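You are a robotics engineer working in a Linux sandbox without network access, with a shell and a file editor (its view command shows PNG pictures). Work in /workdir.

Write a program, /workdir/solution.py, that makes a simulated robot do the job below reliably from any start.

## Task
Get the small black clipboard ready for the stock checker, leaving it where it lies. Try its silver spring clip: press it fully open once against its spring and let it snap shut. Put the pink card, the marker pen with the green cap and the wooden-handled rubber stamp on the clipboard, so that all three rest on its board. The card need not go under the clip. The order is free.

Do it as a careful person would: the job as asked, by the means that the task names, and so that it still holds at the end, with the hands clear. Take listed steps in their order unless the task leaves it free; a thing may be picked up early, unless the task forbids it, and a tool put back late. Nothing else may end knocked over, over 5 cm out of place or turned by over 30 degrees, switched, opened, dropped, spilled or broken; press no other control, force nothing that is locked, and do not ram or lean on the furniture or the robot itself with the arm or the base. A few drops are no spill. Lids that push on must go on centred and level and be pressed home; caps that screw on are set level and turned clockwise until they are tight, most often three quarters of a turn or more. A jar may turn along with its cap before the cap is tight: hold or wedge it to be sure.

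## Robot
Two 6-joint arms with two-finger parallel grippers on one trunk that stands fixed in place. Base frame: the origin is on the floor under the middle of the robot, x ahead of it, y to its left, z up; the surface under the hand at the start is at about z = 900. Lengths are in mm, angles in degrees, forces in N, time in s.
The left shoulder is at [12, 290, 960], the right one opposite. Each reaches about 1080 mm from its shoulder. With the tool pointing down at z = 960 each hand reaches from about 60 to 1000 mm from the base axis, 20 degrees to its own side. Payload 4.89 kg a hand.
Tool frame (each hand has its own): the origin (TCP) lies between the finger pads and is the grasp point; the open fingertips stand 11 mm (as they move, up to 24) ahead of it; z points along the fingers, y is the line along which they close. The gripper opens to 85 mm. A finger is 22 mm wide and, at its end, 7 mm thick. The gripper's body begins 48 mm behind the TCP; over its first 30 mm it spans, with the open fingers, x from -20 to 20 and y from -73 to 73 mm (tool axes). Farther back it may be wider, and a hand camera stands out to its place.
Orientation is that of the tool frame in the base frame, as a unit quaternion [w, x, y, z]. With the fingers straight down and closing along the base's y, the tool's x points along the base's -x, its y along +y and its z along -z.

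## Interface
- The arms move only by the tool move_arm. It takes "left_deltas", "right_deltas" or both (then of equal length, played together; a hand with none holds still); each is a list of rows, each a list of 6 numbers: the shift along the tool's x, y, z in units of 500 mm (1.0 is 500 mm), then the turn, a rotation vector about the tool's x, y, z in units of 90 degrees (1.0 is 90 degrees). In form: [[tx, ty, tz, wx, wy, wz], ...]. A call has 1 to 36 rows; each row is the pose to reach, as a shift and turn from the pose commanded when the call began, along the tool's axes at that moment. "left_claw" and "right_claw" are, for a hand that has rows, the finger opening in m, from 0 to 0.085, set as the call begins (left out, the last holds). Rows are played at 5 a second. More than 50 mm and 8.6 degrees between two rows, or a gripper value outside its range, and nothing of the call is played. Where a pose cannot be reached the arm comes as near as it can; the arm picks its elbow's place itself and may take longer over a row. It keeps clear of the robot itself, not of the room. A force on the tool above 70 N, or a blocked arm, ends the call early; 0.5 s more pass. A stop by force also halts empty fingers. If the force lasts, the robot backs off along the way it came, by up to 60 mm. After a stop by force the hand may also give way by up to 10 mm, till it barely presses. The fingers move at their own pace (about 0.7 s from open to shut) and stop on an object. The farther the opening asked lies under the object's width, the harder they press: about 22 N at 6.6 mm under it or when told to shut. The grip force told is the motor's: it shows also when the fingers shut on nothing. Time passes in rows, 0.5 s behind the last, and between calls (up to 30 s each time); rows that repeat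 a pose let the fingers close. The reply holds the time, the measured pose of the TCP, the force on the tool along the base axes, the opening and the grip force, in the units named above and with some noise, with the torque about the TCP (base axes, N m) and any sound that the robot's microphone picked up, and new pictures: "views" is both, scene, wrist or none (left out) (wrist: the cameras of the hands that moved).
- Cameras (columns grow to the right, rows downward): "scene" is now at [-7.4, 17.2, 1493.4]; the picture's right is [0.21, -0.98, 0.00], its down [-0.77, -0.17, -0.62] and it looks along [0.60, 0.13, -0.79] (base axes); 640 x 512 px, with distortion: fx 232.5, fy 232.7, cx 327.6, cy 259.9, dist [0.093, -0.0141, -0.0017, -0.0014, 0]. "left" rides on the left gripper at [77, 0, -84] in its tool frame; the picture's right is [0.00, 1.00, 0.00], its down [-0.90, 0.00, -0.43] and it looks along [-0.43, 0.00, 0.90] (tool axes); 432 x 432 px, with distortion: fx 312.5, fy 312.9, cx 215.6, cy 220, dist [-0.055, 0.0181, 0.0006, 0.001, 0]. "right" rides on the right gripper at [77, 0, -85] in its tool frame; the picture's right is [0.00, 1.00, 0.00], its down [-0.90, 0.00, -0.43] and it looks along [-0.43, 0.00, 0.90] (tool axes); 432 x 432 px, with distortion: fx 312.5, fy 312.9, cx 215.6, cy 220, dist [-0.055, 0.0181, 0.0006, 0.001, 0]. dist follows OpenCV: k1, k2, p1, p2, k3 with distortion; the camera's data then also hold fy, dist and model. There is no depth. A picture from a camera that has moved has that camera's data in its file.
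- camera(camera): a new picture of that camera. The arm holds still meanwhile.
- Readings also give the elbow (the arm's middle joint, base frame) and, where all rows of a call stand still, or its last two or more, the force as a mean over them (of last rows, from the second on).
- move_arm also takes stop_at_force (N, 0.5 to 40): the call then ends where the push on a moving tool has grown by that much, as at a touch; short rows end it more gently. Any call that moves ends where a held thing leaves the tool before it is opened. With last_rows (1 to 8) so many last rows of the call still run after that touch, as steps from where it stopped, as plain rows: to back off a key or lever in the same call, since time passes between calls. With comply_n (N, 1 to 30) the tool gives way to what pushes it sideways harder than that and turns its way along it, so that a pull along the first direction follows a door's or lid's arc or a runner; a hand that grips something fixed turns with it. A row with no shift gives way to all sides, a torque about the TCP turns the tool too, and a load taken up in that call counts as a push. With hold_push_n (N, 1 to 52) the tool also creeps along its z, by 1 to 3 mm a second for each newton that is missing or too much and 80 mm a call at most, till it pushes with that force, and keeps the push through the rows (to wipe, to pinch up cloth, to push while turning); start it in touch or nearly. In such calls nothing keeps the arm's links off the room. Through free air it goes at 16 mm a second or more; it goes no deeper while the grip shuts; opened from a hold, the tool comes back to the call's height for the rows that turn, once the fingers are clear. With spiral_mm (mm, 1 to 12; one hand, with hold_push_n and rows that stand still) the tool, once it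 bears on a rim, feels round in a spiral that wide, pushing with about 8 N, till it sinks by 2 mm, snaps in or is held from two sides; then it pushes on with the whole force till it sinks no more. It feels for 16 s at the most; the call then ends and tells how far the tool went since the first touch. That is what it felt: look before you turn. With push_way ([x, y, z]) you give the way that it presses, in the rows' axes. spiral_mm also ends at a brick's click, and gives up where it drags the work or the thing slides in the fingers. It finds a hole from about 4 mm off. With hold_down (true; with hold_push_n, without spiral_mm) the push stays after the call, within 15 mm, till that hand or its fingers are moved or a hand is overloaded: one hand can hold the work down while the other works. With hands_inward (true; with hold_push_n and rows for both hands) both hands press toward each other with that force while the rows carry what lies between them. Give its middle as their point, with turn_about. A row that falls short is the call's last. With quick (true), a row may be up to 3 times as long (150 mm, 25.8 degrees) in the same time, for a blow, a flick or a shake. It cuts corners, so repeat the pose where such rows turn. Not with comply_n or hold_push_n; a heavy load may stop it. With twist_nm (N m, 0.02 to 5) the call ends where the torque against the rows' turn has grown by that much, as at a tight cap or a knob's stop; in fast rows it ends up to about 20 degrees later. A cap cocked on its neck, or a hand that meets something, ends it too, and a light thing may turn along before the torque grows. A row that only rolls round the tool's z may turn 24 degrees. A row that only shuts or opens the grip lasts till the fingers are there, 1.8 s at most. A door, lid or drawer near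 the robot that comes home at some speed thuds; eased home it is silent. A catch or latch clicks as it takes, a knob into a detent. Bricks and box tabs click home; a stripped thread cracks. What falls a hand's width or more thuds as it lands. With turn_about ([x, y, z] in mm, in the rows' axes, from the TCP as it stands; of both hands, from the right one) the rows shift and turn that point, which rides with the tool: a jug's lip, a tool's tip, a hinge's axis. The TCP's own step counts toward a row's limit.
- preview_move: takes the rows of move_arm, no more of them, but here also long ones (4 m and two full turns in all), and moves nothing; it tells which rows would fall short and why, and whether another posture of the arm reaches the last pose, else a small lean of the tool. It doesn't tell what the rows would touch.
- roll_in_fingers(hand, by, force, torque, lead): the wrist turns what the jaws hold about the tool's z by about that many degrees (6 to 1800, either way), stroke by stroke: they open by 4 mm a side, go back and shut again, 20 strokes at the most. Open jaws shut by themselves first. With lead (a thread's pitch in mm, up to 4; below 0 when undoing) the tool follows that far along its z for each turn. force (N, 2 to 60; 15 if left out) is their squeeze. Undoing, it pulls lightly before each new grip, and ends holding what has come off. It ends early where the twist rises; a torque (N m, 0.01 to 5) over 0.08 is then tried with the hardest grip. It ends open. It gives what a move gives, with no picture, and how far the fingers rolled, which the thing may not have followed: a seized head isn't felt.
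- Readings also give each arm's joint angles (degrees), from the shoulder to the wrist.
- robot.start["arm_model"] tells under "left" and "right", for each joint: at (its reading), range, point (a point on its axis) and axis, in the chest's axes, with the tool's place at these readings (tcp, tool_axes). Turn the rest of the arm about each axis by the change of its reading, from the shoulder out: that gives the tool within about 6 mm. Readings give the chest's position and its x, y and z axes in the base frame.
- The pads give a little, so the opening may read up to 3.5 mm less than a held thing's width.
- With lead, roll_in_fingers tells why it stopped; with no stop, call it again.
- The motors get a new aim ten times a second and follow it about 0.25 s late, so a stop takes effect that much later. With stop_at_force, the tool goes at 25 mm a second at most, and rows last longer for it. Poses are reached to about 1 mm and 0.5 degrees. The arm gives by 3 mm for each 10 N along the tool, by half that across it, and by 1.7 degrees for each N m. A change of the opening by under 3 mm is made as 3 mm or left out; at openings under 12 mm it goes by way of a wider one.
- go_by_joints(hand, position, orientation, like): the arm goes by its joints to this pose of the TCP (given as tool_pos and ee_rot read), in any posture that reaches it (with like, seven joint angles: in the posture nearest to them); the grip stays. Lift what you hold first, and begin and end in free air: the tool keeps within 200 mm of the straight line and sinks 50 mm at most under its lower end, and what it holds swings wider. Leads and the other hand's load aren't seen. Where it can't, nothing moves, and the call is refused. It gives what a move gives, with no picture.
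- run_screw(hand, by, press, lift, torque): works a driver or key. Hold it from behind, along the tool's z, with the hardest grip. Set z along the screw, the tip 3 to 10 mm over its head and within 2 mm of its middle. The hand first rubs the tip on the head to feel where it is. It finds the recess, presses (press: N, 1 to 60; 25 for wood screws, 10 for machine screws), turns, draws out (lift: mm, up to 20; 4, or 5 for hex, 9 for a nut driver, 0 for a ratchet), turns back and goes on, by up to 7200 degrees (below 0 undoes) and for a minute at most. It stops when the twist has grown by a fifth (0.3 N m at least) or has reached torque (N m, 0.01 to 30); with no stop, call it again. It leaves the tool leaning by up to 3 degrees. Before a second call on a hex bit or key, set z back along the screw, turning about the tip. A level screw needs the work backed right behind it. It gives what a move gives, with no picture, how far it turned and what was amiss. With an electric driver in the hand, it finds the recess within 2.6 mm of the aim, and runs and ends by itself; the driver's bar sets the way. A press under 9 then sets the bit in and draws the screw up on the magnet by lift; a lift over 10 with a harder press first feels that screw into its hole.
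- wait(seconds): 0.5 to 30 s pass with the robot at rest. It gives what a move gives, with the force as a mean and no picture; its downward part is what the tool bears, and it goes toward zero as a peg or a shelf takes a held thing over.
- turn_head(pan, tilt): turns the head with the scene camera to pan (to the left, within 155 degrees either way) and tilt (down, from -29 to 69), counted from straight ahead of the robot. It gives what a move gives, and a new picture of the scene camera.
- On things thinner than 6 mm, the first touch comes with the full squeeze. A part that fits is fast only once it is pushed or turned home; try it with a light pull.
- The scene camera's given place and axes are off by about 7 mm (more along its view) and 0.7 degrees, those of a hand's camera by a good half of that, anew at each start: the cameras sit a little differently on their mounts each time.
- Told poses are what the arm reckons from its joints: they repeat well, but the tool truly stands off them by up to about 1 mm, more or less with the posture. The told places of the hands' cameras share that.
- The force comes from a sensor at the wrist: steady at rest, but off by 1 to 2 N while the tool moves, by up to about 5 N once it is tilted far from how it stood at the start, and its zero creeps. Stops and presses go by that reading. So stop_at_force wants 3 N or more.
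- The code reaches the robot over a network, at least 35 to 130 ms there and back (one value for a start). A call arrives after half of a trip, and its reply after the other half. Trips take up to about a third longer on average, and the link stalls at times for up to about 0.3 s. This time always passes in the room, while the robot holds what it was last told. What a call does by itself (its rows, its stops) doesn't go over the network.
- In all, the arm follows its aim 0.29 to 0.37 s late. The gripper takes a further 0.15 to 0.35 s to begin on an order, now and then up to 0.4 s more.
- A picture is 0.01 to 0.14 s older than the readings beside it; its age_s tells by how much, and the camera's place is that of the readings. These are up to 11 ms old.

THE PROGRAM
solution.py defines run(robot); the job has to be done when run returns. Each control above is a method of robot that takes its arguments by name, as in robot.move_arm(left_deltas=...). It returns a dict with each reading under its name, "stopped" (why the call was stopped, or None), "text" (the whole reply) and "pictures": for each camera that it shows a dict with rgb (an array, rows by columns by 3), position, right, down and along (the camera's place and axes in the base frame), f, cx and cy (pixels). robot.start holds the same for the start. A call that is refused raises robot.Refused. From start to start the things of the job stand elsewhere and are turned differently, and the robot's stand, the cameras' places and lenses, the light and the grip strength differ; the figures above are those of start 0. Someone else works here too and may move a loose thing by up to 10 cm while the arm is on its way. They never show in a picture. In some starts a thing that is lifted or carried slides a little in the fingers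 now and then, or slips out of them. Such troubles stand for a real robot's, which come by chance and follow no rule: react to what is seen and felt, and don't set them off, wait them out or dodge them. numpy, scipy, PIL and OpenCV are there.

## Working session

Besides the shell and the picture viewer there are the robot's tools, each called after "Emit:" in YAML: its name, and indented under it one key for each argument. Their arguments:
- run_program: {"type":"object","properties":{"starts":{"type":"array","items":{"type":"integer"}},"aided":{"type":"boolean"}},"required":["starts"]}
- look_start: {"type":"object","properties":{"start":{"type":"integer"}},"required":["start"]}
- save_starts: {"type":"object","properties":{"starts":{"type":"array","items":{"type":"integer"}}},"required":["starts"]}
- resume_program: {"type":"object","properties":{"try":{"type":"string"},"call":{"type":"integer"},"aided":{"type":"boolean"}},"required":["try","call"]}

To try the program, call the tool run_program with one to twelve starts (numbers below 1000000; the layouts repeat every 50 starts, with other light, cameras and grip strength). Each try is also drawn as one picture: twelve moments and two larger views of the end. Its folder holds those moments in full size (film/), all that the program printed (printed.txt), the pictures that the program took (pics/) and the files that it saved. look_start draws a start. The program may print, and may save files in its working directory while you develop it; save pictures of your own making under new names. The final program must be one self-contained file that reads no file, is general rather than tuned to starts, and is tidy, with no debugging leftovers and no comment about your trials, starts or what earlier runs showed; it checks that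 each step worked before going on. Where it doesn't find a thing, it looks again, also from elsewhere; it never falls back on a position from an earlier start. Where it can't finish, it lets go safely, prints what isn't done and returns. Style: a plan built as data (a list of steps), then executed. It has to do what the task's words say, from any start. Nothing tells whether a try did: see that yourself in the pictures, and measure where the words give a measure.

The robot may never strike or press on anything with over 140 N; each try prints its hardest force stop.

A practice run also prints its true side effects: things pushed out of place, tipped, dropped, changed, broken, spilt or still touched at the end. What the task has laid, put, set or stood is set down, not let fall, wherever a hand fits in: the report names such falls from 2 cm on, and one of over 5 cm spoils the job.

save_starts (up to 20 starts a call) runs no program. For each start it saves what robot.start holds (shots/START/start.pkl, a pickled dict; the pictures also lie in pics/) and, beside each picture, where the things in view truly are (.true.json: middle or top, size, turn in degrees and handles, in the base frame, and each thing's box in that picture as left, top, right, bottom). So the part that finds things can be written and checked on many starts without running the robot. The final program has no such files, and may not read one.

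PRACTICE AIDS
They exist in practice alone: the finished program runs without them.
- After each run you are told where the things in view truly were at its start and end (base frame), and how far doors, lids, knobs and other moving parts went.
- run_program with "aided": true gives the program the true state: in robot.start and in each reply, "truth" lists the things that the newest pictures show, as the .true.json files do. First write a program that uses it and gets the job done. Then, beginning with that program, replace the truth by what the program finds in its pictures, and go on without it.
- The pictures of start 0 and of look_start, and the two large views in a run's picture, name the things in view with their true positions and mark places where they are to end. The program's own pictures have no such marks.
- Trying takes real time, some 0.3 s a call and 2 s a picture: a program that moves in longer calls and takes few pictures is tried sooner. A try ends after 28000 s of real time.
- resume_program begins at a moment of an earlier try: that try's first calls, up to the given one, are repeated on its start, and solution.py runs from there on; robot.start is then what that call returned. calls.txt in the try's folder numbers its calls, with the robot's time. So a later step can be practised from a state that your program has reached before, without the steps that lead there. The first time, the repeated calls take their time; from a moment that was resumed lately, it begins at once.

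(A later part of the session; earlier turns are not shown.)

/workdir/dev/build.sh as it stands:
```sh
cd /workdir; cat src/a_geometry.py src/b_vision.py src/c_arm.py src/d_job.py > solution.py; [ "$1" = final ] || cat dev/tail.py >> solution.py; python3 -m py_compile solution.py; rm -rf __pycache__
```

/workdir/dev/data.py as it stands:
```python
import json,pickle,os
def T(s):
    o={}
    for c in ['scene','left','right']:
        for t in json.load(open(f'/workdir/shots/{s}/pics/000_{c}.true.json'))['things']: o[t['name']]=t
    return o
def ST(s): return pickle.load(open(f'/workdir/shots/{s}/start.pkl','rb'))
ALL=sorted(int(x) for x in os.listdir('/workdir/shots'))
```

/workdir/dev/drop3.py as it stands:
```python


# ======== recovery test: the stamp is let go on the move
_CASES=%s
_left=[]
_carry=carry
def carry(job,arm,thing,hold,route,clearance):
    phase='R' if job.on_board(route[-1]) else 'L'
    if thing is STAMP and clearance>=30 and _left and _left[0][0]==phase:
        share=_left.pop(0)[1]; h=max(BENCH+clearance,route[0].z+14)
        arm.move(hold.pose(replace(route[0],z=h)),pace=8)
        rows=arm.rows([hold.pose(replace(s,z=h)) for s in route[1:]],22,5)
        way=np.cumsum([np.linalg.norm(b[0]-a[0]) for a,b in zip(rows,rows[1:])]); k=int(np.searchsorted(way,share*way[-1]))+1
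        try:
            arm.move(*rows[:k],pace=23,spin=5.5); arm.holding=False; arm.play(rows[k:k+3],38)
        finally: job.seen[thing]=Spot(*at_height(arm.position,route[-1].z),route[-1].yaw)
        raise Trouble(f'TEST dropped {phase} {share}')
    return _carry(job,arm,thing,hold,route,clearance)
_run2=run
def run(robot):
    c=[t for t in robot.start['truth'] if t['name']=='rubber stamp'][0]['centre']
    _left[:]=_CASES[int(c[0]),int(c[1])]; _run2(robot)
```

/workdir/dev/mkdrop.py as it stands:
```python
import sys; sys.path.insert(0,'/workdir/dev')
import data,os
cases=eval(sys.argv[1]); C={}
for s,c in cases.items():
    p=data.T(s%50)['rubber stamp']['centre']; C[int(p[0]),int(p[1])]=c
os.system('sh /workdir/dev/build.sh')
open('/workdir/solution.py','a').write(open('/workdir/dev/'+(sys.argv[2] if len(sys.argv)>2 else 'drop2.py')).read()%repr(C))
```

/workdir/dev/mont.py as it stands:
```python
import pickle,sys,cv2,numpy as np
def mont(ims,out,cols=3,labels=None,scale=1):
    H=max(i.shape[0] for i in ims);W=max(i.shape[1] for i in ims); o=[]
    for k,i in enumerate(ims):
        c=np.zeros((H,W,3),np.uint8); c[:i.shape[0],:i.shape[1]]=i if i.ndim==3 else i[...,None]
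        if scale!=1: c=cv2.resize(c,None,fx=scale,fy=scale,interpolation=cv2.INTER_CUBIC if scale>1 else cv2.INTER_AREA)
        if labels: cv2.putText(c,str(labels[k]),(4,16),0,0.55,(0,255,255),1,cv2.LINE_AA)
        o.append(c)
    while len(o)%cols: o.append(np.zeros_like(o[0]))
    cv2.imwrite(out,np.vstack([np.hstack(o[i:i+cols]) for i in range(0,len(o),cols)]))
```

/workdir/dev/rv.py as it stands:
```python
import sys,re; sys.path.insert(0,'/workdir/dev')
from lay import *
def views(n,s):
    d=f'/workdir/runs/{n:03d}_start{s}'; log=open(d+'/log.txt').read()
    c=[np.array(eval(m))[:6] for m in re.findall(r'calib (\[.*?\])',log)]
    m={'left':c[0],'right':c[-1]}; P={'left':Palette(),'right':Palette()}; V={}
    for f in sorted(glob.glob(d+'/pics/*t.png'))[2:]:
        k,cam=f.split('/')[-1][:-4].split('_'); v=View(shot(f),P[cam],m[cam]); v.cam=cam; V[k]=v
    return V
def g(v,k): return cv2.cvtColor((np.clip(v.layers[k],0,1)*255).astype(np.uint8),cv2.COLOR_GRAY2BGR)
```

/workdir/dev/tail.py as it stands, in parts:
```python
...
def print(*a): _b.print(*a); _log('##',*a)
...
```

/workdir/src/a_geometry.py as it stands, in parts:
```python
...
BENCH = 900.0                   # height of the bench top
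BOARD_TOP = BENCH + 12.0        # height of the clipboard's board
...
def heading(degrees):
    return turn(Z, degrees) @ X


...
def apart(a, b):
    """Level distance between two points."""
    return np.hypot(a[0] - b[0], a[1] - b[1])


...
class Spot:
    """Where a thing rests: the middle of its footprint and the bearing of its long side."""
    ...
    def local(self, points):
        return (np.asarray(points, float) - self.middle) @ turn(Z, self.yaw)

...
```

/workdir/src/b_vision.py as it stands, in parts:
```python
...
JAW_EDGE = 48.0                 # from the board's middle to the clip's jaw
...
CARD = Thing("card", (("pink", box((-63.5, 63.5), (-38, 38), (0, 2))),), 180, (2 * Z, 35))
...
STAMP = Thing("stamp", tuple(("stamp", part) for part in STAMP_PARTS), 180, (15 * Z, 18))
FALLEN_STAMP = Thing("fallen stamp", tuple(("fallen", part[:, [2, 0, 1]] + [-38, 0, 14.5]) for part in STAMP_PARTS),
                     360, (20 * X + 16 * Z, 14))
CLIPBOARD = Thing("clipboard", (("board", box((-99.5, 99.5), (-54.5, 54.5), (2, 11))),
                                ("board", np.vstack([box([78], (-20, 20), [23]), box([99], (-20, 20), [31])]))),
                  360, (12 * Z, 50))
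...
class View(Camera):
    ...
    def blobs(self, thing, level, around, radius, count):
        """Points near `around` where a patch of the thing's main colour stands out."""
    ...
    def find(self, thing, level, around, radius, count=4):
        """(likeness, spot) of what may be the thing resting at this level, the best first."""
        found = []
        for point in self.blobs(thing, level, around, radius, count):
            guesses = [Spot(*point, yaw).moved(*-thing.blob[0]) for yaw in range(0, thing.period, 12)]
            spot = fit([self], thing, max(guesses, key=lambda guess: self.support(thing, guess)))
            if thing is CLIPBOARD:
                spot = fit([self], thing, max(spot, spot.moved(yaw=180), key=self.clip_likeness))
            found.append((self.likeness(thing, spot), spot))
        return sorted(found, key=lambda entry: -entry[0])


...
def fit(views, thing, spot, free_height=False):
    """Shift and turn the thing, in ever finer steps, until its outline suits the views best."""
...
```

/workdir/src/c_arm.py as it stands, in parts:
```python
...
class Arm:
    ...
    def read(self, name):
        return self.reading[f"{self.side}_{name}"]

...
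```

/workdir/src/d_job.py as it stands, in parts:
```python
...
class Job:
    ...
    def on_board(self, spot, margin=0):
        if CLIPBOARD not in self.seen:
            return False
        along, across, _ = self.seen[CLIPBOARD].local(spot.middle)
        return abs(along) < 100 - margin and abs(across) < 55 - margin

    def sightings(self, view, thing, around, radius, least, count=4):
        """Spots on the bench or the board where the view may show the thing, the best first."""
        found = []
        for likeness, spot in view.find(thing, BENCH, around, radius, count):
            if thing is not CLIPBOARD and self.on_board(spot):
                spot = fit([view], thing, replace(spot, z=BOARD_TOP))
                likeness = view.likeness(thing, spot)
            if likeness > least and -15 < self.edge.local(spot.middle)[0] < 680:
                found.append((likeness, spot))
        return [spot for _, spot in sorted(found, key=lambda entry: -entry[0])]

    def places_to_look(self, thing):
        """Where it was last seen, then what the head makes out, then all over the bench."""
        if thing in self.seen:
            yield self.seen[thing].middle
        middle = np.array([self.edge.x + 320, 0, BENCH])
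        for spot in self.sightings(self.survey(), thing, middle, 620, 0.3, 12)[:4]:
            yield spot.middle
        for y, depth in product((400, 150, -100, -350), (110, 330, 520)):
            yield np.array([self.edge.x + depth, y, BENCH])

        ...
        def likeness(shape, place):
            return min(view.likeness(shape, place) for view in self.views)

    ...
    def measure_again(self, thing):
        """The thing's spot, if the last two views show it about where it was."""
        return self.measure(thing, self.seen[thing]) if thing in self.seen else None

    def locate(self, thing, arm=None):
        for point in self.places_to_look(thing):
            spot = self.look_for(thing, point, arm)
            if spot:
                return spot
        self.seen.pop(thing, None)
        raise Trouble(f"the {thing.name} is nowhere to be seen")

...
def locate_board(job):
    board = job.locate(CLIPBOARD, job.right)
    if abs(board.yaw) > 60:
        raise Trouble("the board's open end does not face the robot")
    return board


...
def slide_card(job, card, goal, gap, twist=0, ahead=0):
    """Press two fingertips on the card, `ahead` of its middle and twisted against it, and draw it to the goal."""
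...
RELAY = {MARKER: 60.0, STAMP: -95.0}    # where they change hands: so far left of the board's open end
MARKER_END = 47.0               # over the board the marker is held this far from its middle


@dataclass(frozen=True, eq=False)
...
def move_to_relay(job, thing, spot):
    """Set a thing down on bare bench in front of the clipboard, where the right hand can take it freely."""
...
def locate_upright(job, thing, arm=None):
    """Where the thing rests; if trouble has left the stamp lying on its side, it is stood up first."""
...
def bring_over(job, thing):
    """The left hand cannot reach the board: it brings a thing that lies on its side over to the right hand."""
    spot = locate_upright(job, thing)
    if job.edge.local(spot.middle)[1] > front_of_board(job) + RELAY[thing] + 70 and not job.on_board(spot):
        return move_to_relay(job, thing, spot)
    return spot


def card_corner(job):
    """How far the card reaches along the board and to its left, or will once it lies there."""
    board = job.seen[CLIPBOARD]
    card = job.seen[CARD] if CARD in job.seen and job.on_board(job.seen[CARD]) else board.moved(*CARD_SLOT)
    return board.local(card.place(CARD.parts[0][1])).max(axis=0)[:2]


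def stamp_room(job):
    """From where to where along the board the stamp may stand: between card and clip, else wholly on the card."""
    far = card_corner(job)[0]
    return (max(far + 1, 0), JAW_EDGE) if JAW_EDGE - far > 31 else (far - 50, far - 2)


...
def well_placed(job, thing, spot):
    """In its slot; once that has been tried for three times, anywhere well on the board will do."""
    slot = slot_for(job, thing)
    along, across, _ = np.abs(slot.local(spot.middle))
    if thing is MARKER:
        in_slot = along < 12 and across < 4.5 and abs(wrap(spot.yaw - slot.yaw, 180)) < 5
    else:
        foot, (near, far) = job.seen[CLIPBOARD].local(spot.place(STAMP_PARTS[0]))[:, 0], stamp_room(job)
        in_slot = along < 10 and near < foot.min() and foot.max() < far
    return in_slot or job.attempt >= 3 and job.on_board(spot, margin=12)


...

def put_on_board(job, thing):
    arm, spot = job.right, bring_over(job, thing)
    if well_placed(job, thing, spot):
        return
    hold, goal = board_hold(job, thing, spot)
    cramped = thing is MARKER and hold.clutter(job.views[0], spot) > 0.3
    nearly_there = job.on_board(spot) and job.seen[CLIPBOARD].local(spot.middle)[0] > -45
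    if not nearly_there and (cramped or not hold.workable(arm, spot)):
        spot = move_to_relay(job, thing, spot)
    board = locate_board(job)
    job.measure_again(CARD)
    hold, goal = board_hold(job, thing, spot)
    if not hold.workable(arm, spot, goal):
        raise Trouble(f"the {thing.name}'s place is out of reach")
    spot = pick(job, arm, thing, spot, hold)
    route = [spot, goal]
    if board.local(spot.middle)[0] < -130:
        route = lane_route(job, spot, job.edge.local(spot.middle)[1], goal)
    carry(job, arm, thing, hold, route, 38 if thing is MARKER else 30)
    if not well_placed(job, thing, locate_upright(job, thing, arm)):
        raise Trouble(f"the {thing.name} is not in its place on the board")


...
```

View /workdir/view/a.png

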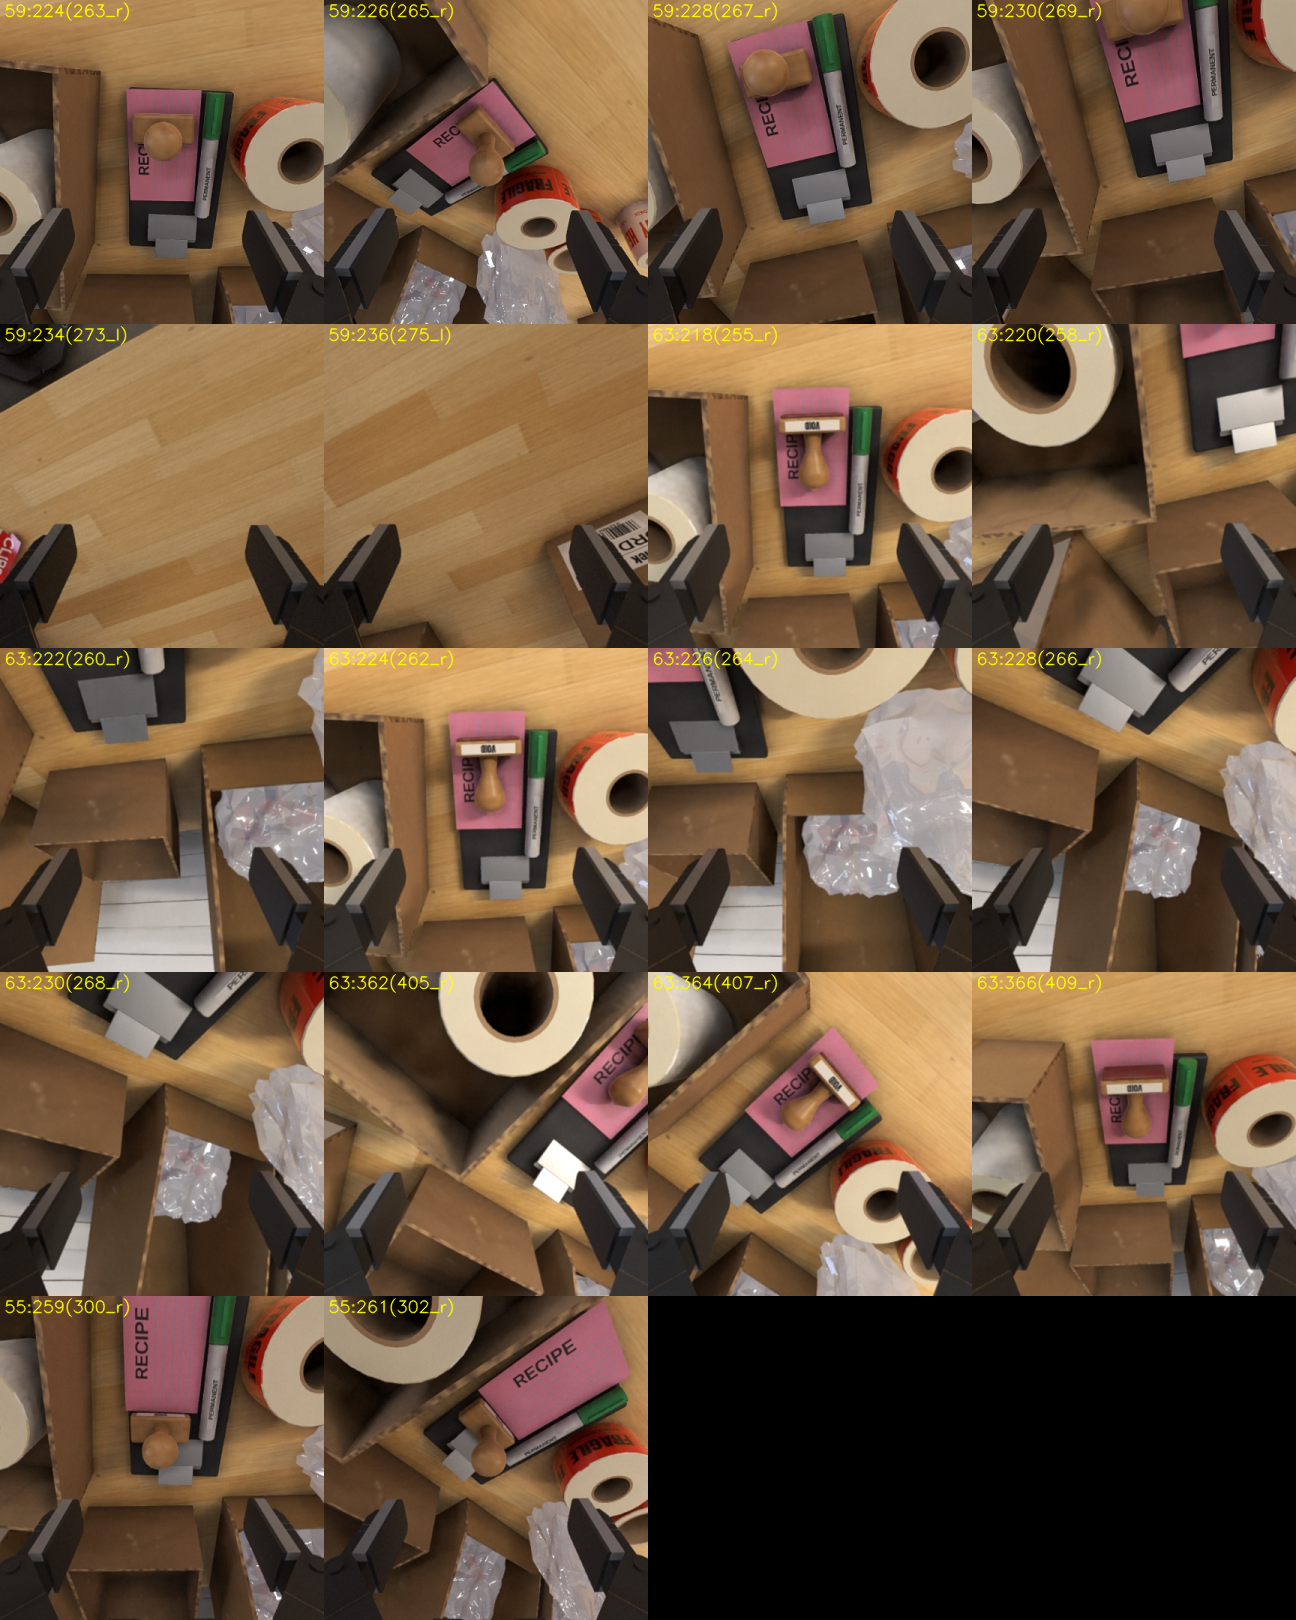

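```bash
cd /workdir && cat dev/lay.py | head -20; sh dev/build.sh final; cat > /tmp/t.py <<'E'
import sys; sys.path.insert(0,'/workdir/dev')
from rv import *
V=views(37,59)
for k in ('267','269'):
    v=V[k]; print(k,[(round(l,2),round(s.x),round(s.y),round(s.yaw)) for l,s in v.find(CLIPBOARD,BENCH,np.array([834,-225,900.]),220,8)])
    s=fit([v],CLIPBOARD,Spot(834,-225,900,-12)); print('  tracked',s,v.likeness(CLIPBOARD,s))
V=views(37,63)
for k in ('255','262','407'):
  for th in (STAMP,FALLEN_STAMP):
    v=V[k]; print(k,th.name,[(round(l,2),round(s.x),round(s.y),round(s.yaw)) for l,s in v.find(th,BENCH,np.array([720,-282,900.]),220,4)])
    print('    ',np.round(v.blobs(th,BENCH,np.array([720,-282,900.]),220,20)[:,:2]).tolist())
E
python3 /tmp/t.py
```

```text
import sys,json,glob; sys.path.insert(0,'/workdir/dev')
import numpy as np, cv2
from mont import mont
ns={}
exec(open('/workdir/src/a_geometry.py').read()+open('/workdir/src/b_vision.py').read(),ns)
globals().update(ns)
def shot(f):
    j=json.load(open(f[:-4]+'.json')); j=j.get('camera',j)
    j=dict(j); j['rgb']=cv2.imread(f)[...,::-1].copy()
    if 'fx' in j and 'f' not in j: j['f']=j['fx']
    return j
def run(n): return glob.glob(f'/workdir/runs/{n:03d}_*')[0]
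def draw(v,th,sp,col=(0,255,0),im=None,s=2):
    if im is None: im=cv2.resize(v.shot['rgb'][...,::-1],None,fx=s,fy=s,interpolation=cv2.INTER_CUBIC)
    for _,p in th.parts:
        h=cv2.convexHull(np.round((v.project(sp.place(p))+.5)*s).astype(np.int32)); cv2.polylines(im,[h],True,col,1,cv2.LINE_AA)
    return im
267 [(0.36, 868, -280, 78)]
  tracked Spot(x=np.float64(834.1876184144927), y=np.float64(-225.2976770426546), z=np.float64(900.0), yaw=np.float64(-12.25)) 0.8500562556321999
269 [(0.31, 867, -279, 78)]
  tracked Spot(x=np.float64(833.0509071721087), y=np.float64(-224.6449032706687), z=np.float64(900.0), yaw=np.float64(-12.25)) 0.8697866099145791
255 stamp [(0.62, 839, -406, -16), (0.6, 734, -283, -10), (0.57, 680, -358, -15), (0.55, 681, -358, -14)]
     [[748.0, -286.0], [666.0, -362.0], [856.0, -416.0], [781.0, -390.0], [705.0, -131.0], [712.0, -192.0], [853.0, -293.0], [806.0, -196.0], [810.0, -135.0], [723.0, -462.0], [630.0, -419.0]]
255 fallen stamp [(0.7, 727, -282, -12), (0.44, 967, -215, -165), (0.37, 682, -363, 146), (0.36, 797, -399, 2)]
     [[749.0, -286.0], [942.0, -214.0], [662.0, -359.0], [850.0, -410.0], [721.0, -191.0], [707.0, -130.0], [942.0, -295.0], [928.0, -365.0], [842.0, -303.0], [881.0, -127.0], [878.0, -295.0], [629.0, -421.0], [769.0, -144.0], [721.0, -463.0], [808.0, -132.0], [822.0, -250.0]]
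262 stamp [(0.61, 840, -405, -14), (0.61, 735, -283, -11), (0.56, 681, -358, -15), (0.55, 681, -358, -14)]
     [[748.0, -286.0], [666.0, -362.0], [856.0, -416.0], [781.0, -390.0], [705.0, -131.0], [712.0, -192.0], [853.0, -293.0], [810.0, -135.0], [810.0, -196.0], [723.0, -462.0], [630.0, -423.0]]
262 fallen stamp [(0.7, 727, -282, -12), (0.46, 967, -216, -164), (0.34, 681, -365, -177), (0.32, 789, -397, 2)]
     [[749.0, -286.0], [942.0, -216.0], [662.0, -359.0], [853.0, -412.0], [724.0, -191.0], [707.0, -127.0], [942.0, -295.0], [800.0, -505.0], [928.0, -370.0], [842.0, -303.0], [878.0, -295.0], [881.0, -127.0], [629.0, -421.0], [766.0, -141.0], [808.0, -132.0], [721.0, -463.0], [822.0, -250.0]]
407 stamp [(0.59, 819, -398, -18), (0.53, 733, -283, -6), (0.52, 709, -80, 88), (0.43, 681, -355, -18)]
     [[745.0, -282.0], [842.0, -405.0], [666.0, -351.0], [705.0, -142.0], [813.0, -192.0], [712.0, -196.0], [853.0, -290.0], [716.0, -444.0], [806.0, -128.0]]
407 fallen stamp [(0.72, 726, -280, -12), (0.55, 954, -372, 171), (0.43, 680, -351, -178), (0.33, 822, -404, 4)]
     [[749.0, -284.0], [847.0, -407.0], [660.0, -351.0], [931.0, -370.0], [710.0, -62.0], [727.0, -191.0], [942.0, -225.0], [704.0, -141.0], [844.0, -303.0], [870.0, -284.0], [713.0, -440.0], [881.0, -135.0], [816.0, -247.0], [805.0, -130.0]]
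```

```bash
cd /workdir && python3 - <<'E'
p='src/d_job.py'; s=open(p).read()
def rep(a,b):
    global s
    assert s.count(a)==1,a
    s=s.replace(a,b)
rep('''        """Spots on the bench or the board where the view may show the thing, the best first."""
        found = []
        for likeness, spot in view.find(thing, BENCH, around, radius, count):
            if thing is not CLIPBOARD and self.on_board(spot):
                spot = fit([view], thing, replace(spot, z=BOARD_TOP))
                likeness = view.likeness(thing, spot)
            if likeness > least and -15 < self.edge.local(spot.middle)[0] < 680:
                found.append((likeness, spot))
        return [spot for _, spot in sorted(found, key=lambda entry: -entry[0])]
''','''        """Spots on the bench or the board where the view may show the thing, the best first."""
        spots = view.find(thing, BENCH, around, radius, count)
        if thing is not CLIPBOARD:
            spots = [fit([view], thing, replace(spot, z=BOARD_TOP)) if self.on_board(spot) else spot for spot in spots]
        elif thing in self.seen:                # once it is loaded, too little of its black shows to find it by
            spots.append(fit([view], thing, self.seen[thing]))
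        found = [(view.likeness(thing, spot), spot) for spot in spots if -15 < self.edge.local(spot.middle)[0] < 680]
        found.sort(key=lambda entry: entry[0] - pull * apart(entry[1].middle, around), reverse=True)
        return [spot for likeness, spot in found if likeness > least]
''')
rep('''    def sightings(self, view, thing, around, radius, least, count=4):''','''    def sightings(self, view, thing, around, radius, least, count=4, pull=0.001):''')
rep('''        """Spots on the bench or the board where the view may show the thing, the best first."""''',
    '''        """Spots where the view may show the thing, the best first; each mm from `around` counts `pull` against one."""''')
rep('''middle, 620, 0.3, 12)[:4]''','''middle, 620, 0.3, count=12, pull=0)[:4]''')
rep('''        self.seen.pop(thing, None)
''','')
rep('''near < foot.min() and foot.max() < far''','''near - 2 < foot.min() and foot.max() < far + 2''')
open(p,'w').write(s)
p='src/b_vision.py'; s=open(p).read()
rep('''        """(likeness, spot) of what may be the thing resting at this level, the best first."""''','''        """Spots near `around` where the thing may be resting at this level."""''')
rep('''            found.append((self.likeness(thing, spot), spot))
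        return sorted(found, key=lambda entry: -entry[0])''','''            found.append(spot)
        return found''')
open(p,'w').write(s)
E
awk 'length>120' src/*.py; grep -n "\.find(" src/*.py dev/*.py | head -20
```

```text
src/d_job.py:44:        spots = view.find(thing, BENCH, around, radius, count)
dev/t1.py:20:            f=v.find(th,900,np.array([750,0,900.]),600,8 if cam=='scene' else 4); dt=time.time()-t0
```

```bash
cd /workdir && python3 dev/mkdrop.py "{59:[('R',.55)],63:[('R',.6)],55:[('R',.8)],64:[('L',.3),('R',.58)],66:[('L',.4),('R',.72)],61:[('L',.15),('R',.52)],27:[('L',.55),('R',.65)],29:[('L',.33),('R',.9)]}" drop3.py
```

```text
(no output)
```

Emit:
run_program:
  starts: [59,63,55,64,66,61,27,29]
  aided: true

```text
start 59: the program ran to its end; ended at 466 s after 232 calls; force stops 0; side effects: none; picture: runs/038_start59/film.png
truly, at the start (base frame, mm): small clipboard clip middle [909.0, -241.0, 920.0], turned to -0.0 degrees (shut 0.0, open 25.0); index card middle [635.0, -135.0, 901.0], turned -108.0 degrees; small clipboard middle [835.0, -225.0, 909.0], turned -102.0 degrees; marker pen middle [680.0, 277.0, 908.0], turned 0.0 degrees; rubber stamp middle [1031.0, 344.0, 939.0], turned 169.0 degrees; sachet middle [614.0, 136.0, 908.0]; marker cap middle [680.0, 222.0, 910.0], turned 0.0 degrees; sachet middle [644.0, 26.0, 908.0]; label roll middle [738.0, 60.0, 937.0], turned -80.0 degrees; label roll middle [828.0, 5.0, 929.0], turned -20.0 degrees; handwritten note middle [605.0, -615.0, 900.0], its own corners [[570.0, -541.0, 901.0], [543.0, -668.0, 900.0], [640.0, -689.0, 900.0], [667.0, -562.0, 900.0]], 100% lying open; label roll middle [815.0, -105.0, 929.0], turned -70.0 degrees
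truly, at the end (base frame, mm): small clipboard clip middle [907.0, -241.0, 920.0], turned to -0.0 degrees (shut 0.0, open 25.0); index card middle [786.0, -232.0, 913.0], turned 168.0 degrees; small clipboard middle [834.0, -225.0, 909.0], turned -102.0 degrees; marker pen middle [821.0, -188.0, 920.0], turned -102.0 degrees; rubber stamp middle [822.0, -244.0, 953.0], turned 76.0 degrees; handwritten note middle [605.0, -615.0, 900.0], its own corners [[570.0, -541.0, 901.0], [543.0, -668.0, 900.0], [640.0, -689.0, 900.0], [667.0, -562.0, 900.0]], 100% lying open; marker cap middle [552.0, 750.0, 910.0], turned -90.0 degrees; white label roll middle [757.0, -453.0, 958.0], turned -90.0 degrees; marker pen middle [607.0, 750.0, 908.0], turned -90.0 degrees; low open carton middle [780.0, -412.0, 952.0], turned -107.0 degrees
truly, parts that move: small clipboard clip turns from 0 (shut) to 25 (open) degrees: -0 at the start, -0 to 25 on the way, -0 at the end; tape gun pressure roller turns from 0 (shut) to 360 (open) degrees: -0 at the start, -0 to -0 on the way, -0 at the end; tape gun tape roll turns from 0 (shut) to 360 (open) degrees: 0.1 at the start, 0.1 to 0.1 on the way, 0.1 at the end
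put the stamp on the board: TEST dropped R 0.55
The clipboard is ready.

start 63: the program ran to its end; ended at 628 s after 318 calls; force stops 0; side effects: none; picture: runs/038_start63/film.png
truly, at the start (base frame, mm): small clipboard clip middle [859.0, -291.0, 920.0], turned to -0.0 degrees (shut 0.0, open 25.0); index card middle [498.0, -299.0, 901.0], turned -97.0 degrees; small clipboard middle [785.0, -275.0, 909.0], turned -102.0 degrees; marker pen middle [630.0, 227.0, 908.0], turned 0.0 degrees; rubber stamp middle [694.0, 129.0, 939.0], turned -62.0 degrees; sachet middle [564.0, 86.0, 908.0]; sachet middle [594.0, -24.0, 908.0]; marker cap middle [630.0, 172.0, 910.0], turned 0.0 degrees; label roll middle [688.0, 10.0, 937.0], turned -80.0 degrees; white label roll middle [743.0, -419.0, 958.0], turned -90.0 degrees; white label roll middle [707.0, -503.0, 958.0], turned -90.0 degrees; low open carton middle [730.0, -462.0, 952.0], turned -107.0 degrees; label roll middle [765.0, -155.0, 929.0], turned -70.0 degrees; label roll middle [778.0, -45.0, 929.0], turned -20.0 degrees
truly, at the end (base frame, mm): small clipboard clip middle [857.0, -290.0, 920.0], turned to -0.0 degrees (shut 0.0, open 25.0); index card middle [707.0, -281.0, 913.0], turned 166.0 degrees; small clipboard middle [784.0, -275.0, 909.0], turned -102.0 degrees; marker pen middle [770.0, -238.0, 920.0], turned -102.0 degrees; rubber stamp middle [804.0, -296.0, 951.0], turned -102.0 degrees; marker cap middle [502.0, 700.0, 910.0], turned -90.0 degrees; handwritten note middle [555.0, -665.0, 900.0], its own corners [[520.0, -591.0, 901.0], [493.0, -718.0, 900.0], [590.0, -739.0, 900.0], [617.0, -612.0, 900.0]], 100% lying open; white label roll middle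 [707.0, -503.0, 958.0], turned -90.0 degrees; marker pen middle [557.0, 700.0, 908.0], turned -90.0 degrees; low open carton middle [730.0, -462.0, 952.0], turned -107.0 degrees; white label roll middle [743.0, -419.0, 958.0], turned -90.0 degrees
truly, parts that move: small clipboard clip turns from 0 (shut) to 25 (open) degrees: -0 at the start, -0 to 25 on the way, -0 at the end; tape gun pressure roller turns from 0 (shut) to 360 (open) degrees: -0 at the start, -0 to -0 on the way, -0 at the end
lay the card on the board: the card is no longer where it was
put the stamp on the board: TEST dropped R 0.6
The clipboard is ready.

start 55: the program ran to its end; ended at 483 s after 254 calls; force stops 0; side effects: none; picture: runs/038_start55/film.png
truly, at the start (base frame, mm): small clipboard clip middle [909.0, -191.0, 920.0], turned to -0.0 degrees (shut 0.0, open 25.0); index card middle [642.0, -119.0, 901.0], turned 113.0 degrees; small clipboard middle [835.0, -175.0, 909.0], turned -102.0 degrees; marker pen middle [680.0, 327.0, 908.0], turned 0.0 degrees; rubber stamp middle [739.0, 452.0, 939.0], turned -4.0 degrees; marker cap middle [680.0, 272.0, 910.0], turned 0.0 degrees; sachet middle [614.0, 186.0, 908.0]; label roll middle [738.0, 110.0, 937.0], turned -80.0 degrees; sachet middle [644.0, 76.0, 908.0]; white label roll middle [793.0, -319.0, 958.0], turned -90.0 degrees; white label roll middle [757.0, -403.0, 958.0], turned -90.0 degrees; low open carton middle [780.0, -362.0, 952.0], turned -107.0 degrees; label roll middle [828.0, 55.0, 929.0], turned -20.0 degrees; label roll middle [815.0, -55.0, 929.0], turned -70.0 degrees; handwritten note middle [605.0, -565.0, 900.0], its own corners [[570.0, -491.0, 901.0], [542.0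, -618.0, 900.0], [640.0, -639.0, 900.0], [667.0, -512.0, 900.0]], 100% lying open; wad of clear bags middle [940.0, 53.0, 963.0]
truly, at the end (base frame, mm): small clipboard clip middle [908.0, -191.0, 920.0], turned to -0.0 degrees (shut 0.0, open 25.0); index card middle [810.0, -191.0, 913.0], turned 164.0 degrees; small clipboard middle [835.0, -175.0, 909.0], turned -102.0 degrees; marker pen middle [822.0, -135.0, 921.0], turned 78.0 degrees; rubber stamp middle [847.0, -199.0, 953.0], turned -102.0 degrees; handwritten note middle [605.0, -565.0, 900.0], its own corners [[570.0, -491.0, 901.0], [542.0, -618.0, 900.0], [640.0, -639.0, 900.0], [667.0, -512.0, 900.0]], 100% lying open; white label roll middle [757.0, -403.0, 958.0], turned -90.0 degrees; marker cap middle [552.0, 800.0, 910.0], turned -90.0 degrees; sachet middle [614.0, 186.0, 908.0]
truly, parts that move: small clipboard clip turns from 0 (shut) to 25 (open) degrees: -0 at the start, -0 to 25 on the way, -0 at the end; tape gun pressure roller turns from 0 (shut) to 360 (open) degrees: -0 at the start, -0 to -0 on the way, -0 at the end
put the marker on the board: it slipped out of the fingers
put the marker on the board: the marker is not in its place on the board
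put the stamp on the board: TEST dropped R 0.8
The clipboard is ready.

start 64: the program ran to its end; ended at 505 s after 247 calls; force stops 0; side effects: none; picture: runs/038_start64/film.png
truly, at the start (base frame, mm): small clipboard clip middle [859.0, -191.0, 920.0], turned to -0.0 degrees (shut 0.0, open 25.0); index card middle [505.0, -285.0, 901.0], turned -119.0 degrees; small clipboard middle [785.0, -175.0, 909.0], turned -102.0 degrees; marker pen middle [630.0, 327.0, 908.0], turned 0.0 degrees; rubber stamp middle [768.0, 352.0, 939.0], turned 152.0 degrees; white label roll middle [743.0, -319.0, 958.0], turned -90.0 degrees; white label roll middle [707.0, -403.0, 958.0], turned -90.0 degrees; low open carton middle [730.0, -362.0, 952.0], turned -107.0 degrees; sachet middle [564.0, 186.0, 908.0]; marker cap middle [630.0, 272.0, 910.0], turned 0.0 degrees; label roll middle [688.0, 110.0, 937.0], turned -80.0 degrees; sachet middle [594.0, 76.0, 908.0]; label roll middle [765.0, -55.0, 929.0], turned -70.0 degrees; label roll middle [778.0, 55.0, 929.0], turned -20.0 degrees; handwritten note middle [555.0, -565.0, 900.0], its own corners [[520.0, -491.0, 901.0], [492.0, -618.0, 900.0], [590.0, -639.0, 900.0], [617.0, -512.0, 900.0]], 100% lying open; wad of clear bags middle [890.0, 53.0, 963.0]
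truly, at the end (base frame, mm): small clipboard clip middle [857.0, -191.0, 920.0], turned to -0.0 degrees (shut 0.0, open 25.0); index card middle [742.0, -185.0, 913.0], turned 168.0 degrees; small clipboard middle [783.0, -175.0, 909.0], turned -102.0 degrees; marker pen middle [769.0, -137.0, 920.0], turned -103.0 degrees; rubber stamp middle [777.0, -196.0, 953.0], turned 77.0 degrees; handwritten note middle [555.0, -565.0, 900.0], its own corners [[520.0, -491.0, 901.0], [492.0, -618.0, 900.0], [590.0, -639.0, 900.0], [617.0, -512.0, 900.0]], 100% lying open; white label roll middle [707.0, -403.0, 958.0], turned -90.0 degrees; low open carton middle [730.0, -362.0, 952.0], turned -107.0 degrees; marker cap middle [502.0, 800.0, 910.0], turned -90.0 degrees; sachet middle [564.0, 186.0, 908.0]; white label roll middle [743.0, -319.0, 958.0], turned -90.0 degrees; marker pen middle [557.0, 800.0, 908.0], turned -90.0 degrees
truly, parts that move: small clipboard clip turns from 0 (shut) to 25 (open) degrees: -0 at the start, -0 to 25 on the way, -0 at the end; tape gun pressure roller turns from 0 (shut) to 360 (open) degrees: -0 at the start, -0 to -0 on the way, -0 at the end
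bring the stamp over: TEST dropped L 0.3
put the stamp on the board: TEST dropped R 0.58
The clipboard is ready.

start 66: the program ran to its end; ended at 551 s after 262 calls; force stops 0; side effects: none; picture: runs/038_start66/film.png
truly, at the start (base frame, mm): small clipboard clip middle [859.0, -291.0, 920.0], turned to -0.0 degrees (shut 0.0, open 25.0); index card middle [595.0, -227.0, 901.0], turned -96.0 degrees; small clipboard middle [785.0, -275.0, 909.0], turned -102.0 degrees; marker pen middle [630.0, 227.0, 908.0], turned 0.0 degrees; rubber stamp middle [828.0, 421.0, 939.0], turned 64.0 degrees; sachet middle [564.0, 86.0, 908.0]; marker cap middle [630.0, 172.0, 910.0], turned 0.0 degrees; sachet middle [594.0, -24.0, 908.0]; label roll middle [688.0, 10.0, 937.0], turned -80.0 degrees; white label roll middle [743.0, -419.0, 958.0], turned -90.0 degrees; white label roll middle [707.0, -503.0, 958.0], turned -90.0 degrees; low open carton middle [730.0, -462.0, 952.0], turned -107.0 degrees; label roll middle [765.0, -155.0, 929.0], turned -70.0 degrees; label roll middle [778.0, -45.0, 929.0], turned -20.0 degrees
truly, at the end (base frame, mm): small clipboard clip middle [865.0, -294.0, 920.0], turned to -0.0 degrees (shut 0.0, open 25.0); index card middle [754.0, -288.0, 913.0], turned 167.0 degrees; small clipboard middle [792.0, -278.0, 909.0], turned -103.0 degrees; marker pen middle [770.0, -242.0, 920.0], turned -102.0 degrees; rubber stamp middle [789.0, -299.0, 953.0], turned 76.0 degrees; marker cap middle [502.0, 700.0, 910.0], turned -90.0 degrees; handwritten note middle [555.0, -665.0, 900.0], its own corners [[520.0, -591.0, 901.0], [493.0, -718.0, 900.0], [590.0, -739.0, 900.0], [617.0, -612.0, 900.0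]], 100% lying open; white label roll middle [707.0, -503.0, 958.0], turned -90.0 degrees; marker pen middle [557.0, 700.0, 908.0], turned -90.0 degrees; low open carton middle [730.0, -462.0, 952.0], turned -107.0 degrees; white label roll middle [743.0, -419.0, 958.0], turned -90.0 degrees
truly, parts that move: small clipboard clip turns from 0 (shut) to 25 (open) degrees: -0 at the start, -0 to 25 on the way, -0 at the end; tape gun pressure roller turns from 0 (shut) to 360 (open) degrees: -0 at the start, -0 to -0 on the way, -0 at the end; tape gun tape roll turns from 0 (shut) to 360 (open) degrees: 0.1 at the start, 0.1 to 0.1 on the way, 0.1 at the end; order box short right flap turns from 0 (shut) to 190 (open) degrees: 102 at the start, 102 to 102 on the way, 102 at the end
bring the stamp over: TEST dropped L 0.4
put the stamp on the board: TEST dropped R 0.72
The clipboard is ready.

start 61: the program ran to its end; ended at 650 s after 326 calls; force stops 0; side effects: none; picture: runs/038_start61/film.png
truly, at the start (base frame, mm): small clipboard clip middle [909.0, -241.0, 920.0], turned to -0.0 degrees (shut 0.0, open 25.0); index card middle [582.0, -372.0, 901.0], turned -89.0 degrees; small clipboard middle [835.0, -225.0, 909.0], turned -102.0 degrees; marker pen middle [680.0, 277.0, 908.0], turned 0.0 degrees; rubber stamp middle [896.0, 439.0, 939.0], turned -129.0 degrees; sachet middle [614.0, 136.0, 908.0]; marker cap middle [680.0, 222.0, 910.0], turned 0.0 degrees; sachet middle [644.0, 26.0, 908.0]; label roll middle [738.0, 60.0, 937.0], turned -80.0 degrees; white label roll middle [793.0, -369.0, 958.0], turned -90.0 degrees; label roll middle [815.0, -105.0, 929.0], turned -70.0 degrees; white label roll middle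 [757.0, -453.0, 958.0], turned -90.0 degrees; low open carton middle [780.0, -412.0, 952.0], turned -107.0 degrees; label roll middle [828.0, 5.0, 929.0], turned -20.0 degrees
truly, at the end (base frame, mm): small clipboard clip middle [913.0, -241.0, 920.0], turned to -0.0 degrees (shut 0.0, open 25.0); index card middle [776.0, -234.0, 913.0], turned 168.0 degrees; small clipboard middle [839.0, -226.0, 909.0], turned -102.0 degrees; marker pen middle [825.0, -191.0, 920.0], turned -102.0 degrees; rubber stamp middle [860.0, -250.0, 951.0], turned -103.0 degrees; handwritten note middle [605.0, -615.0, 900.0], its own corners [[569.0, -541.0, 901.0], [542.0, -668.0, 900.0], [640.0, -689.0, 900.0], [667.0, -562.0, 900.0]], 100% lying open; marker cap middle [552.0, 750.0, 910.0], turned -90.0 degrees; white label roll middle [757.0, -453.0, 958.0], turned -90.0 degrees; marker pen middle [607.0, 750.0, 908.0], turned -90.0 degrees; low open carton middle [780.0, -412.0, 952.0], turned -107.0 degrees
truly, parts that move: small clipboard clip turns from 0 (shut) to 25 (open) degrees: -0 at the start, -0 to 25 on the way, -0 at the end; tape gun pressure roller turns from 0 (shut) to 360 (open) degrees: -0 at the start, -0 to -0 on the way, -0 at the end; tape gun tape roll turns from 0 (shut) to 360 (open) degrees: 0.1 at the start, 0.1 to 0.1 on the way, 0.1 at the end
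bring the stamp over: TEST dropped L 0.15
put the stamp on the board: TEST dropped R 0.52
The clipboard is ready.

start 27: the program ran to its end; ended at 498 s after 248 calls; force stops 0; side effects: none; picture: runs/038_start27/film.png
truly, at the start (base frame, mm): small clipboard clip middle [859.0, -191.0, 920.0], turned to -0.0 degrees (shut 0.0, open 25.0); index card middle [593.0, -88.0, 901.0], turned -125.0 degrees; small clipboard middle [785.0, -175.0, 909.0], turned -102.0 degrees; marker pen middle [630.0, 327.0, 908.0], turned 0.0 degrees; rubber stamp middle [755.0, 427.0, 939.0], turned -173.0 degrees; sachet middle [564.0, 186.0, 908.0]; marker cap middle [630.0, 272.0, 910.0], turned 0.0 degrees; sachet middle [594.0, 76.0, 908.0]; label roll middle [688.0, 110.0, 937.0], turned -80.0 degrees; white label roll middle [743.0, -319.0, 958.0], turned -90.0 degrees; white label roll middle [707.0, -403.0, 958.0], turned -90.0 degrees; low open carton middle [730.0, -362.0, 952.0], turned -107.0 degrees; label roll middle [778.0, 55.0, 929.0], turned -20.0 degrees; label roll middle [765.0, -55.0, 929.0], turned -70.0 degrees; wad of clear bags middle [890.0, 53.0, 963.0]; handwritten note middle [555.0, -565.0, 900.0], its own corners [[520.0, -491.0, 901.0], [492.0, -618.0, 900.0], [590.0, -639.0, 900.0], [617.0, -512.0, 900.0]], 100% lying open
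truly, at the end (base frame, mm): small clipboard clip middle [857.0, -191.0, 920.0], turned to -0.0 degrees (shut 0.0, open 25.0); index card middle [730.0, -181.0, 913.0], turned 168.0 degrees; small clipboard middle [784.0, -175.0, 909.0], turned -102.0 degrees; marker pen middle [771.0, -137.0, 920.0], turned -102.0 degrees; rubber stamp middle [810.0, -202.0, 951.0], turned 78.0 degrees; handwritten note middle [555.0, -565.0, 900.0], its own corners [[520.0, -491.0, 901.0], [492.0, -618.0, 900.0], [590.0, -639.0, 900.0], [617.0, -512.0, 900.0]], 100% lying open; white label roll middle [707.0, -403.0, 958.0], turned -90.0 degrees; marker cap middle [502.0, 800.0, 910.0], turned -90.0 degrees; low open carton middle [730.0, -362.0, 952.0], turned -107.0 degrees; sachet middle [562.0, 187.0, 906.0]; white label roll middle [743.0, -319.0, 958.0], turned -90.0 degrees; marker pen middle [557.0, 800.0, 908.0], turned -90.0 degrees
truly, parts that move: small clipboard clip turns from 0 (shut) to 25 (open) degrees: -0 at the start, -0 to 25 on the way, -0 at the end; tape gun pressure roller turns from 0 (shut) to 360 (open) degrees: -0 at the start, -0 to -0 on the way, -0 at the end
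bring the stamp over: TEST dropped L 0.55
put the stamp on the board: TEST dropped R 0.65
The clipboard is ready.

start 29: the program ran to its end; ended at 587 s after 296 calls; force stops 0; side effects: none; picture: runs/038_start29/film.png
truly, at the start (base frame, mm): small clipboard clip middle [909.0, -241.0, 920.0], turned to -0.0 degrees (shut 0.0, open 25.0); index card middle [555.0, -136.0, 901.0], turned -3.0 degrees; small clipboard middle [835.0, -225.0, 909.0], turned -102.0 degrees; marker pen middle [680.0, 277.0, 908.0], turned 0.0 degrees; rubber stamp middle [793.0, 406.0, 939.0], turned -84.0 degrees; sachet middle [614.0, 136.0, 908.0]; marker cap middle [680.0, 222.0, 910.0], turned 0.0 degrees; handwritten note middle [605.0, -615.0, 900.0], its own corners [[569.0, -541.0, 901.0], [542.0, -668.0, 900.0], [640.0, -689.0, 900.0], [667.0, -562.0, 900.0]], 100% lying open; sachet middle [644.0, 26.0, 908.0]; label roll middle [738.0, 60.0, 937.0], turned -80.0 degrees
truly, at the end (base frame, mm): small clipboard clip middle [908.0, -243.0, 920.0], turned to -0.0 degrees (shut 0.0, open 25.0); index card middle [772.0, -229.0, 913.0], turned -12.0 degrees; small clipboard middle [834.0, -226.0, 909.0], turned -102.0 degrees; marker pen middle [822.0, -189.0, 920.0], turned -103.0 degrees; rubber stamp middle [856.0, -249.0, 951.0], turned -102.0 degrees; handwritten note middle [605.0, -615.0, 900.0], its own corners [[569.0, -541.0, 901.0], [542.0, -668.0, 900.0], [640.0, -689.0, 900.0], [667.0, -562.0, 900.0]], 100% lying open; marker cap middle [552.0, 750.0, 910.0], turned -90.0 degrees; white label roll middle [757.0, -453.0, 958.0], turned -90.0 degrees; marker pen middle [607.0, 750.0, 908.0], turned -90.0 degrees; low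 open carton middle [780.0, -412.0, 952.0], turned -107.0 degrees
truly, parts that move: small clipboard clip turns from 0 (shut) to 25 (open) degrees: -0 at the start, -0 to 25 on the way, -0 at the end; tape gun pressure roller turns from 0 (shut) to 360 (open) degrees: -0 at the start, -0 to -0 on the way, -0 at the end
bring the stamp over: TEST dropped L 0.33
put the stamp on the board: TEST dropped R 0.9
The clipboard is ready.
```

```bash
cd /workdir && cp -r src /tmp/src_038 && python3 - <<'E'
p='src/d_job.py'; s=open(p).read()
def rep(a,b):
    global s
    assert s.count(a)==1,a
    s=s.replace(a,b)
rep('''MARKER_END = 47.0               # over the board the marker is held this far from its middle
''','''MARKER_END = 47.0               # over the board the marker is held this far from its middle
CARD_LIMIT = JAW_EDGE - 31      # a card that reaches farther along the board leaves the stamp no room
''')
rep('''if JAW_EDGE - far > 31 else''','''if far < CARD_LIMIT else''')
rep('''def put_on_board(job, thing):
    arm, spot = job.right, bring_over(job, thing)
''','''def make_room_for_stamp(job):
    """If the card has been shoved up the board, take the stamp out of the way and draw the card back."""
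    board = locate_board(job)
    if not job.measure_again(CARD) or card_corner(job)[0] < CARD_LIMIT:
        return
    stamp = locate_upright(job, STAMP)
    if job.on_board(stamp, margin=-85):
        move_to_relay(job, STAMP, stamp)
    card = job.locate(CARD, job.right)
    back = (card_corner(job)[0] - CARD_LIMIT + 10) * heading(board.yaw)
    slide_card(job, card, Spot(*card.middle - back, card.yaw), 45, twist=-90)


def put_on_board(job, thing):
    if thing is STAMP and job.attempt < 4:
        make_room_for_stamp(job)
    arm, spot = job.right, bring_over(job, thing)
''')
open(p,'w').write(s)
E
awk 'length>120' src/*.py; python3 dev/mkdrop.py "{59:[('R',.55)],57:[('R',.45)],55:[('R',.8)],64:[('R',.58)],66:[('R',.72)],22:[('R',.62)],20:[('R',.7)],63:[('R',.5)]}" drop3.py
```

```text
(no output)
```

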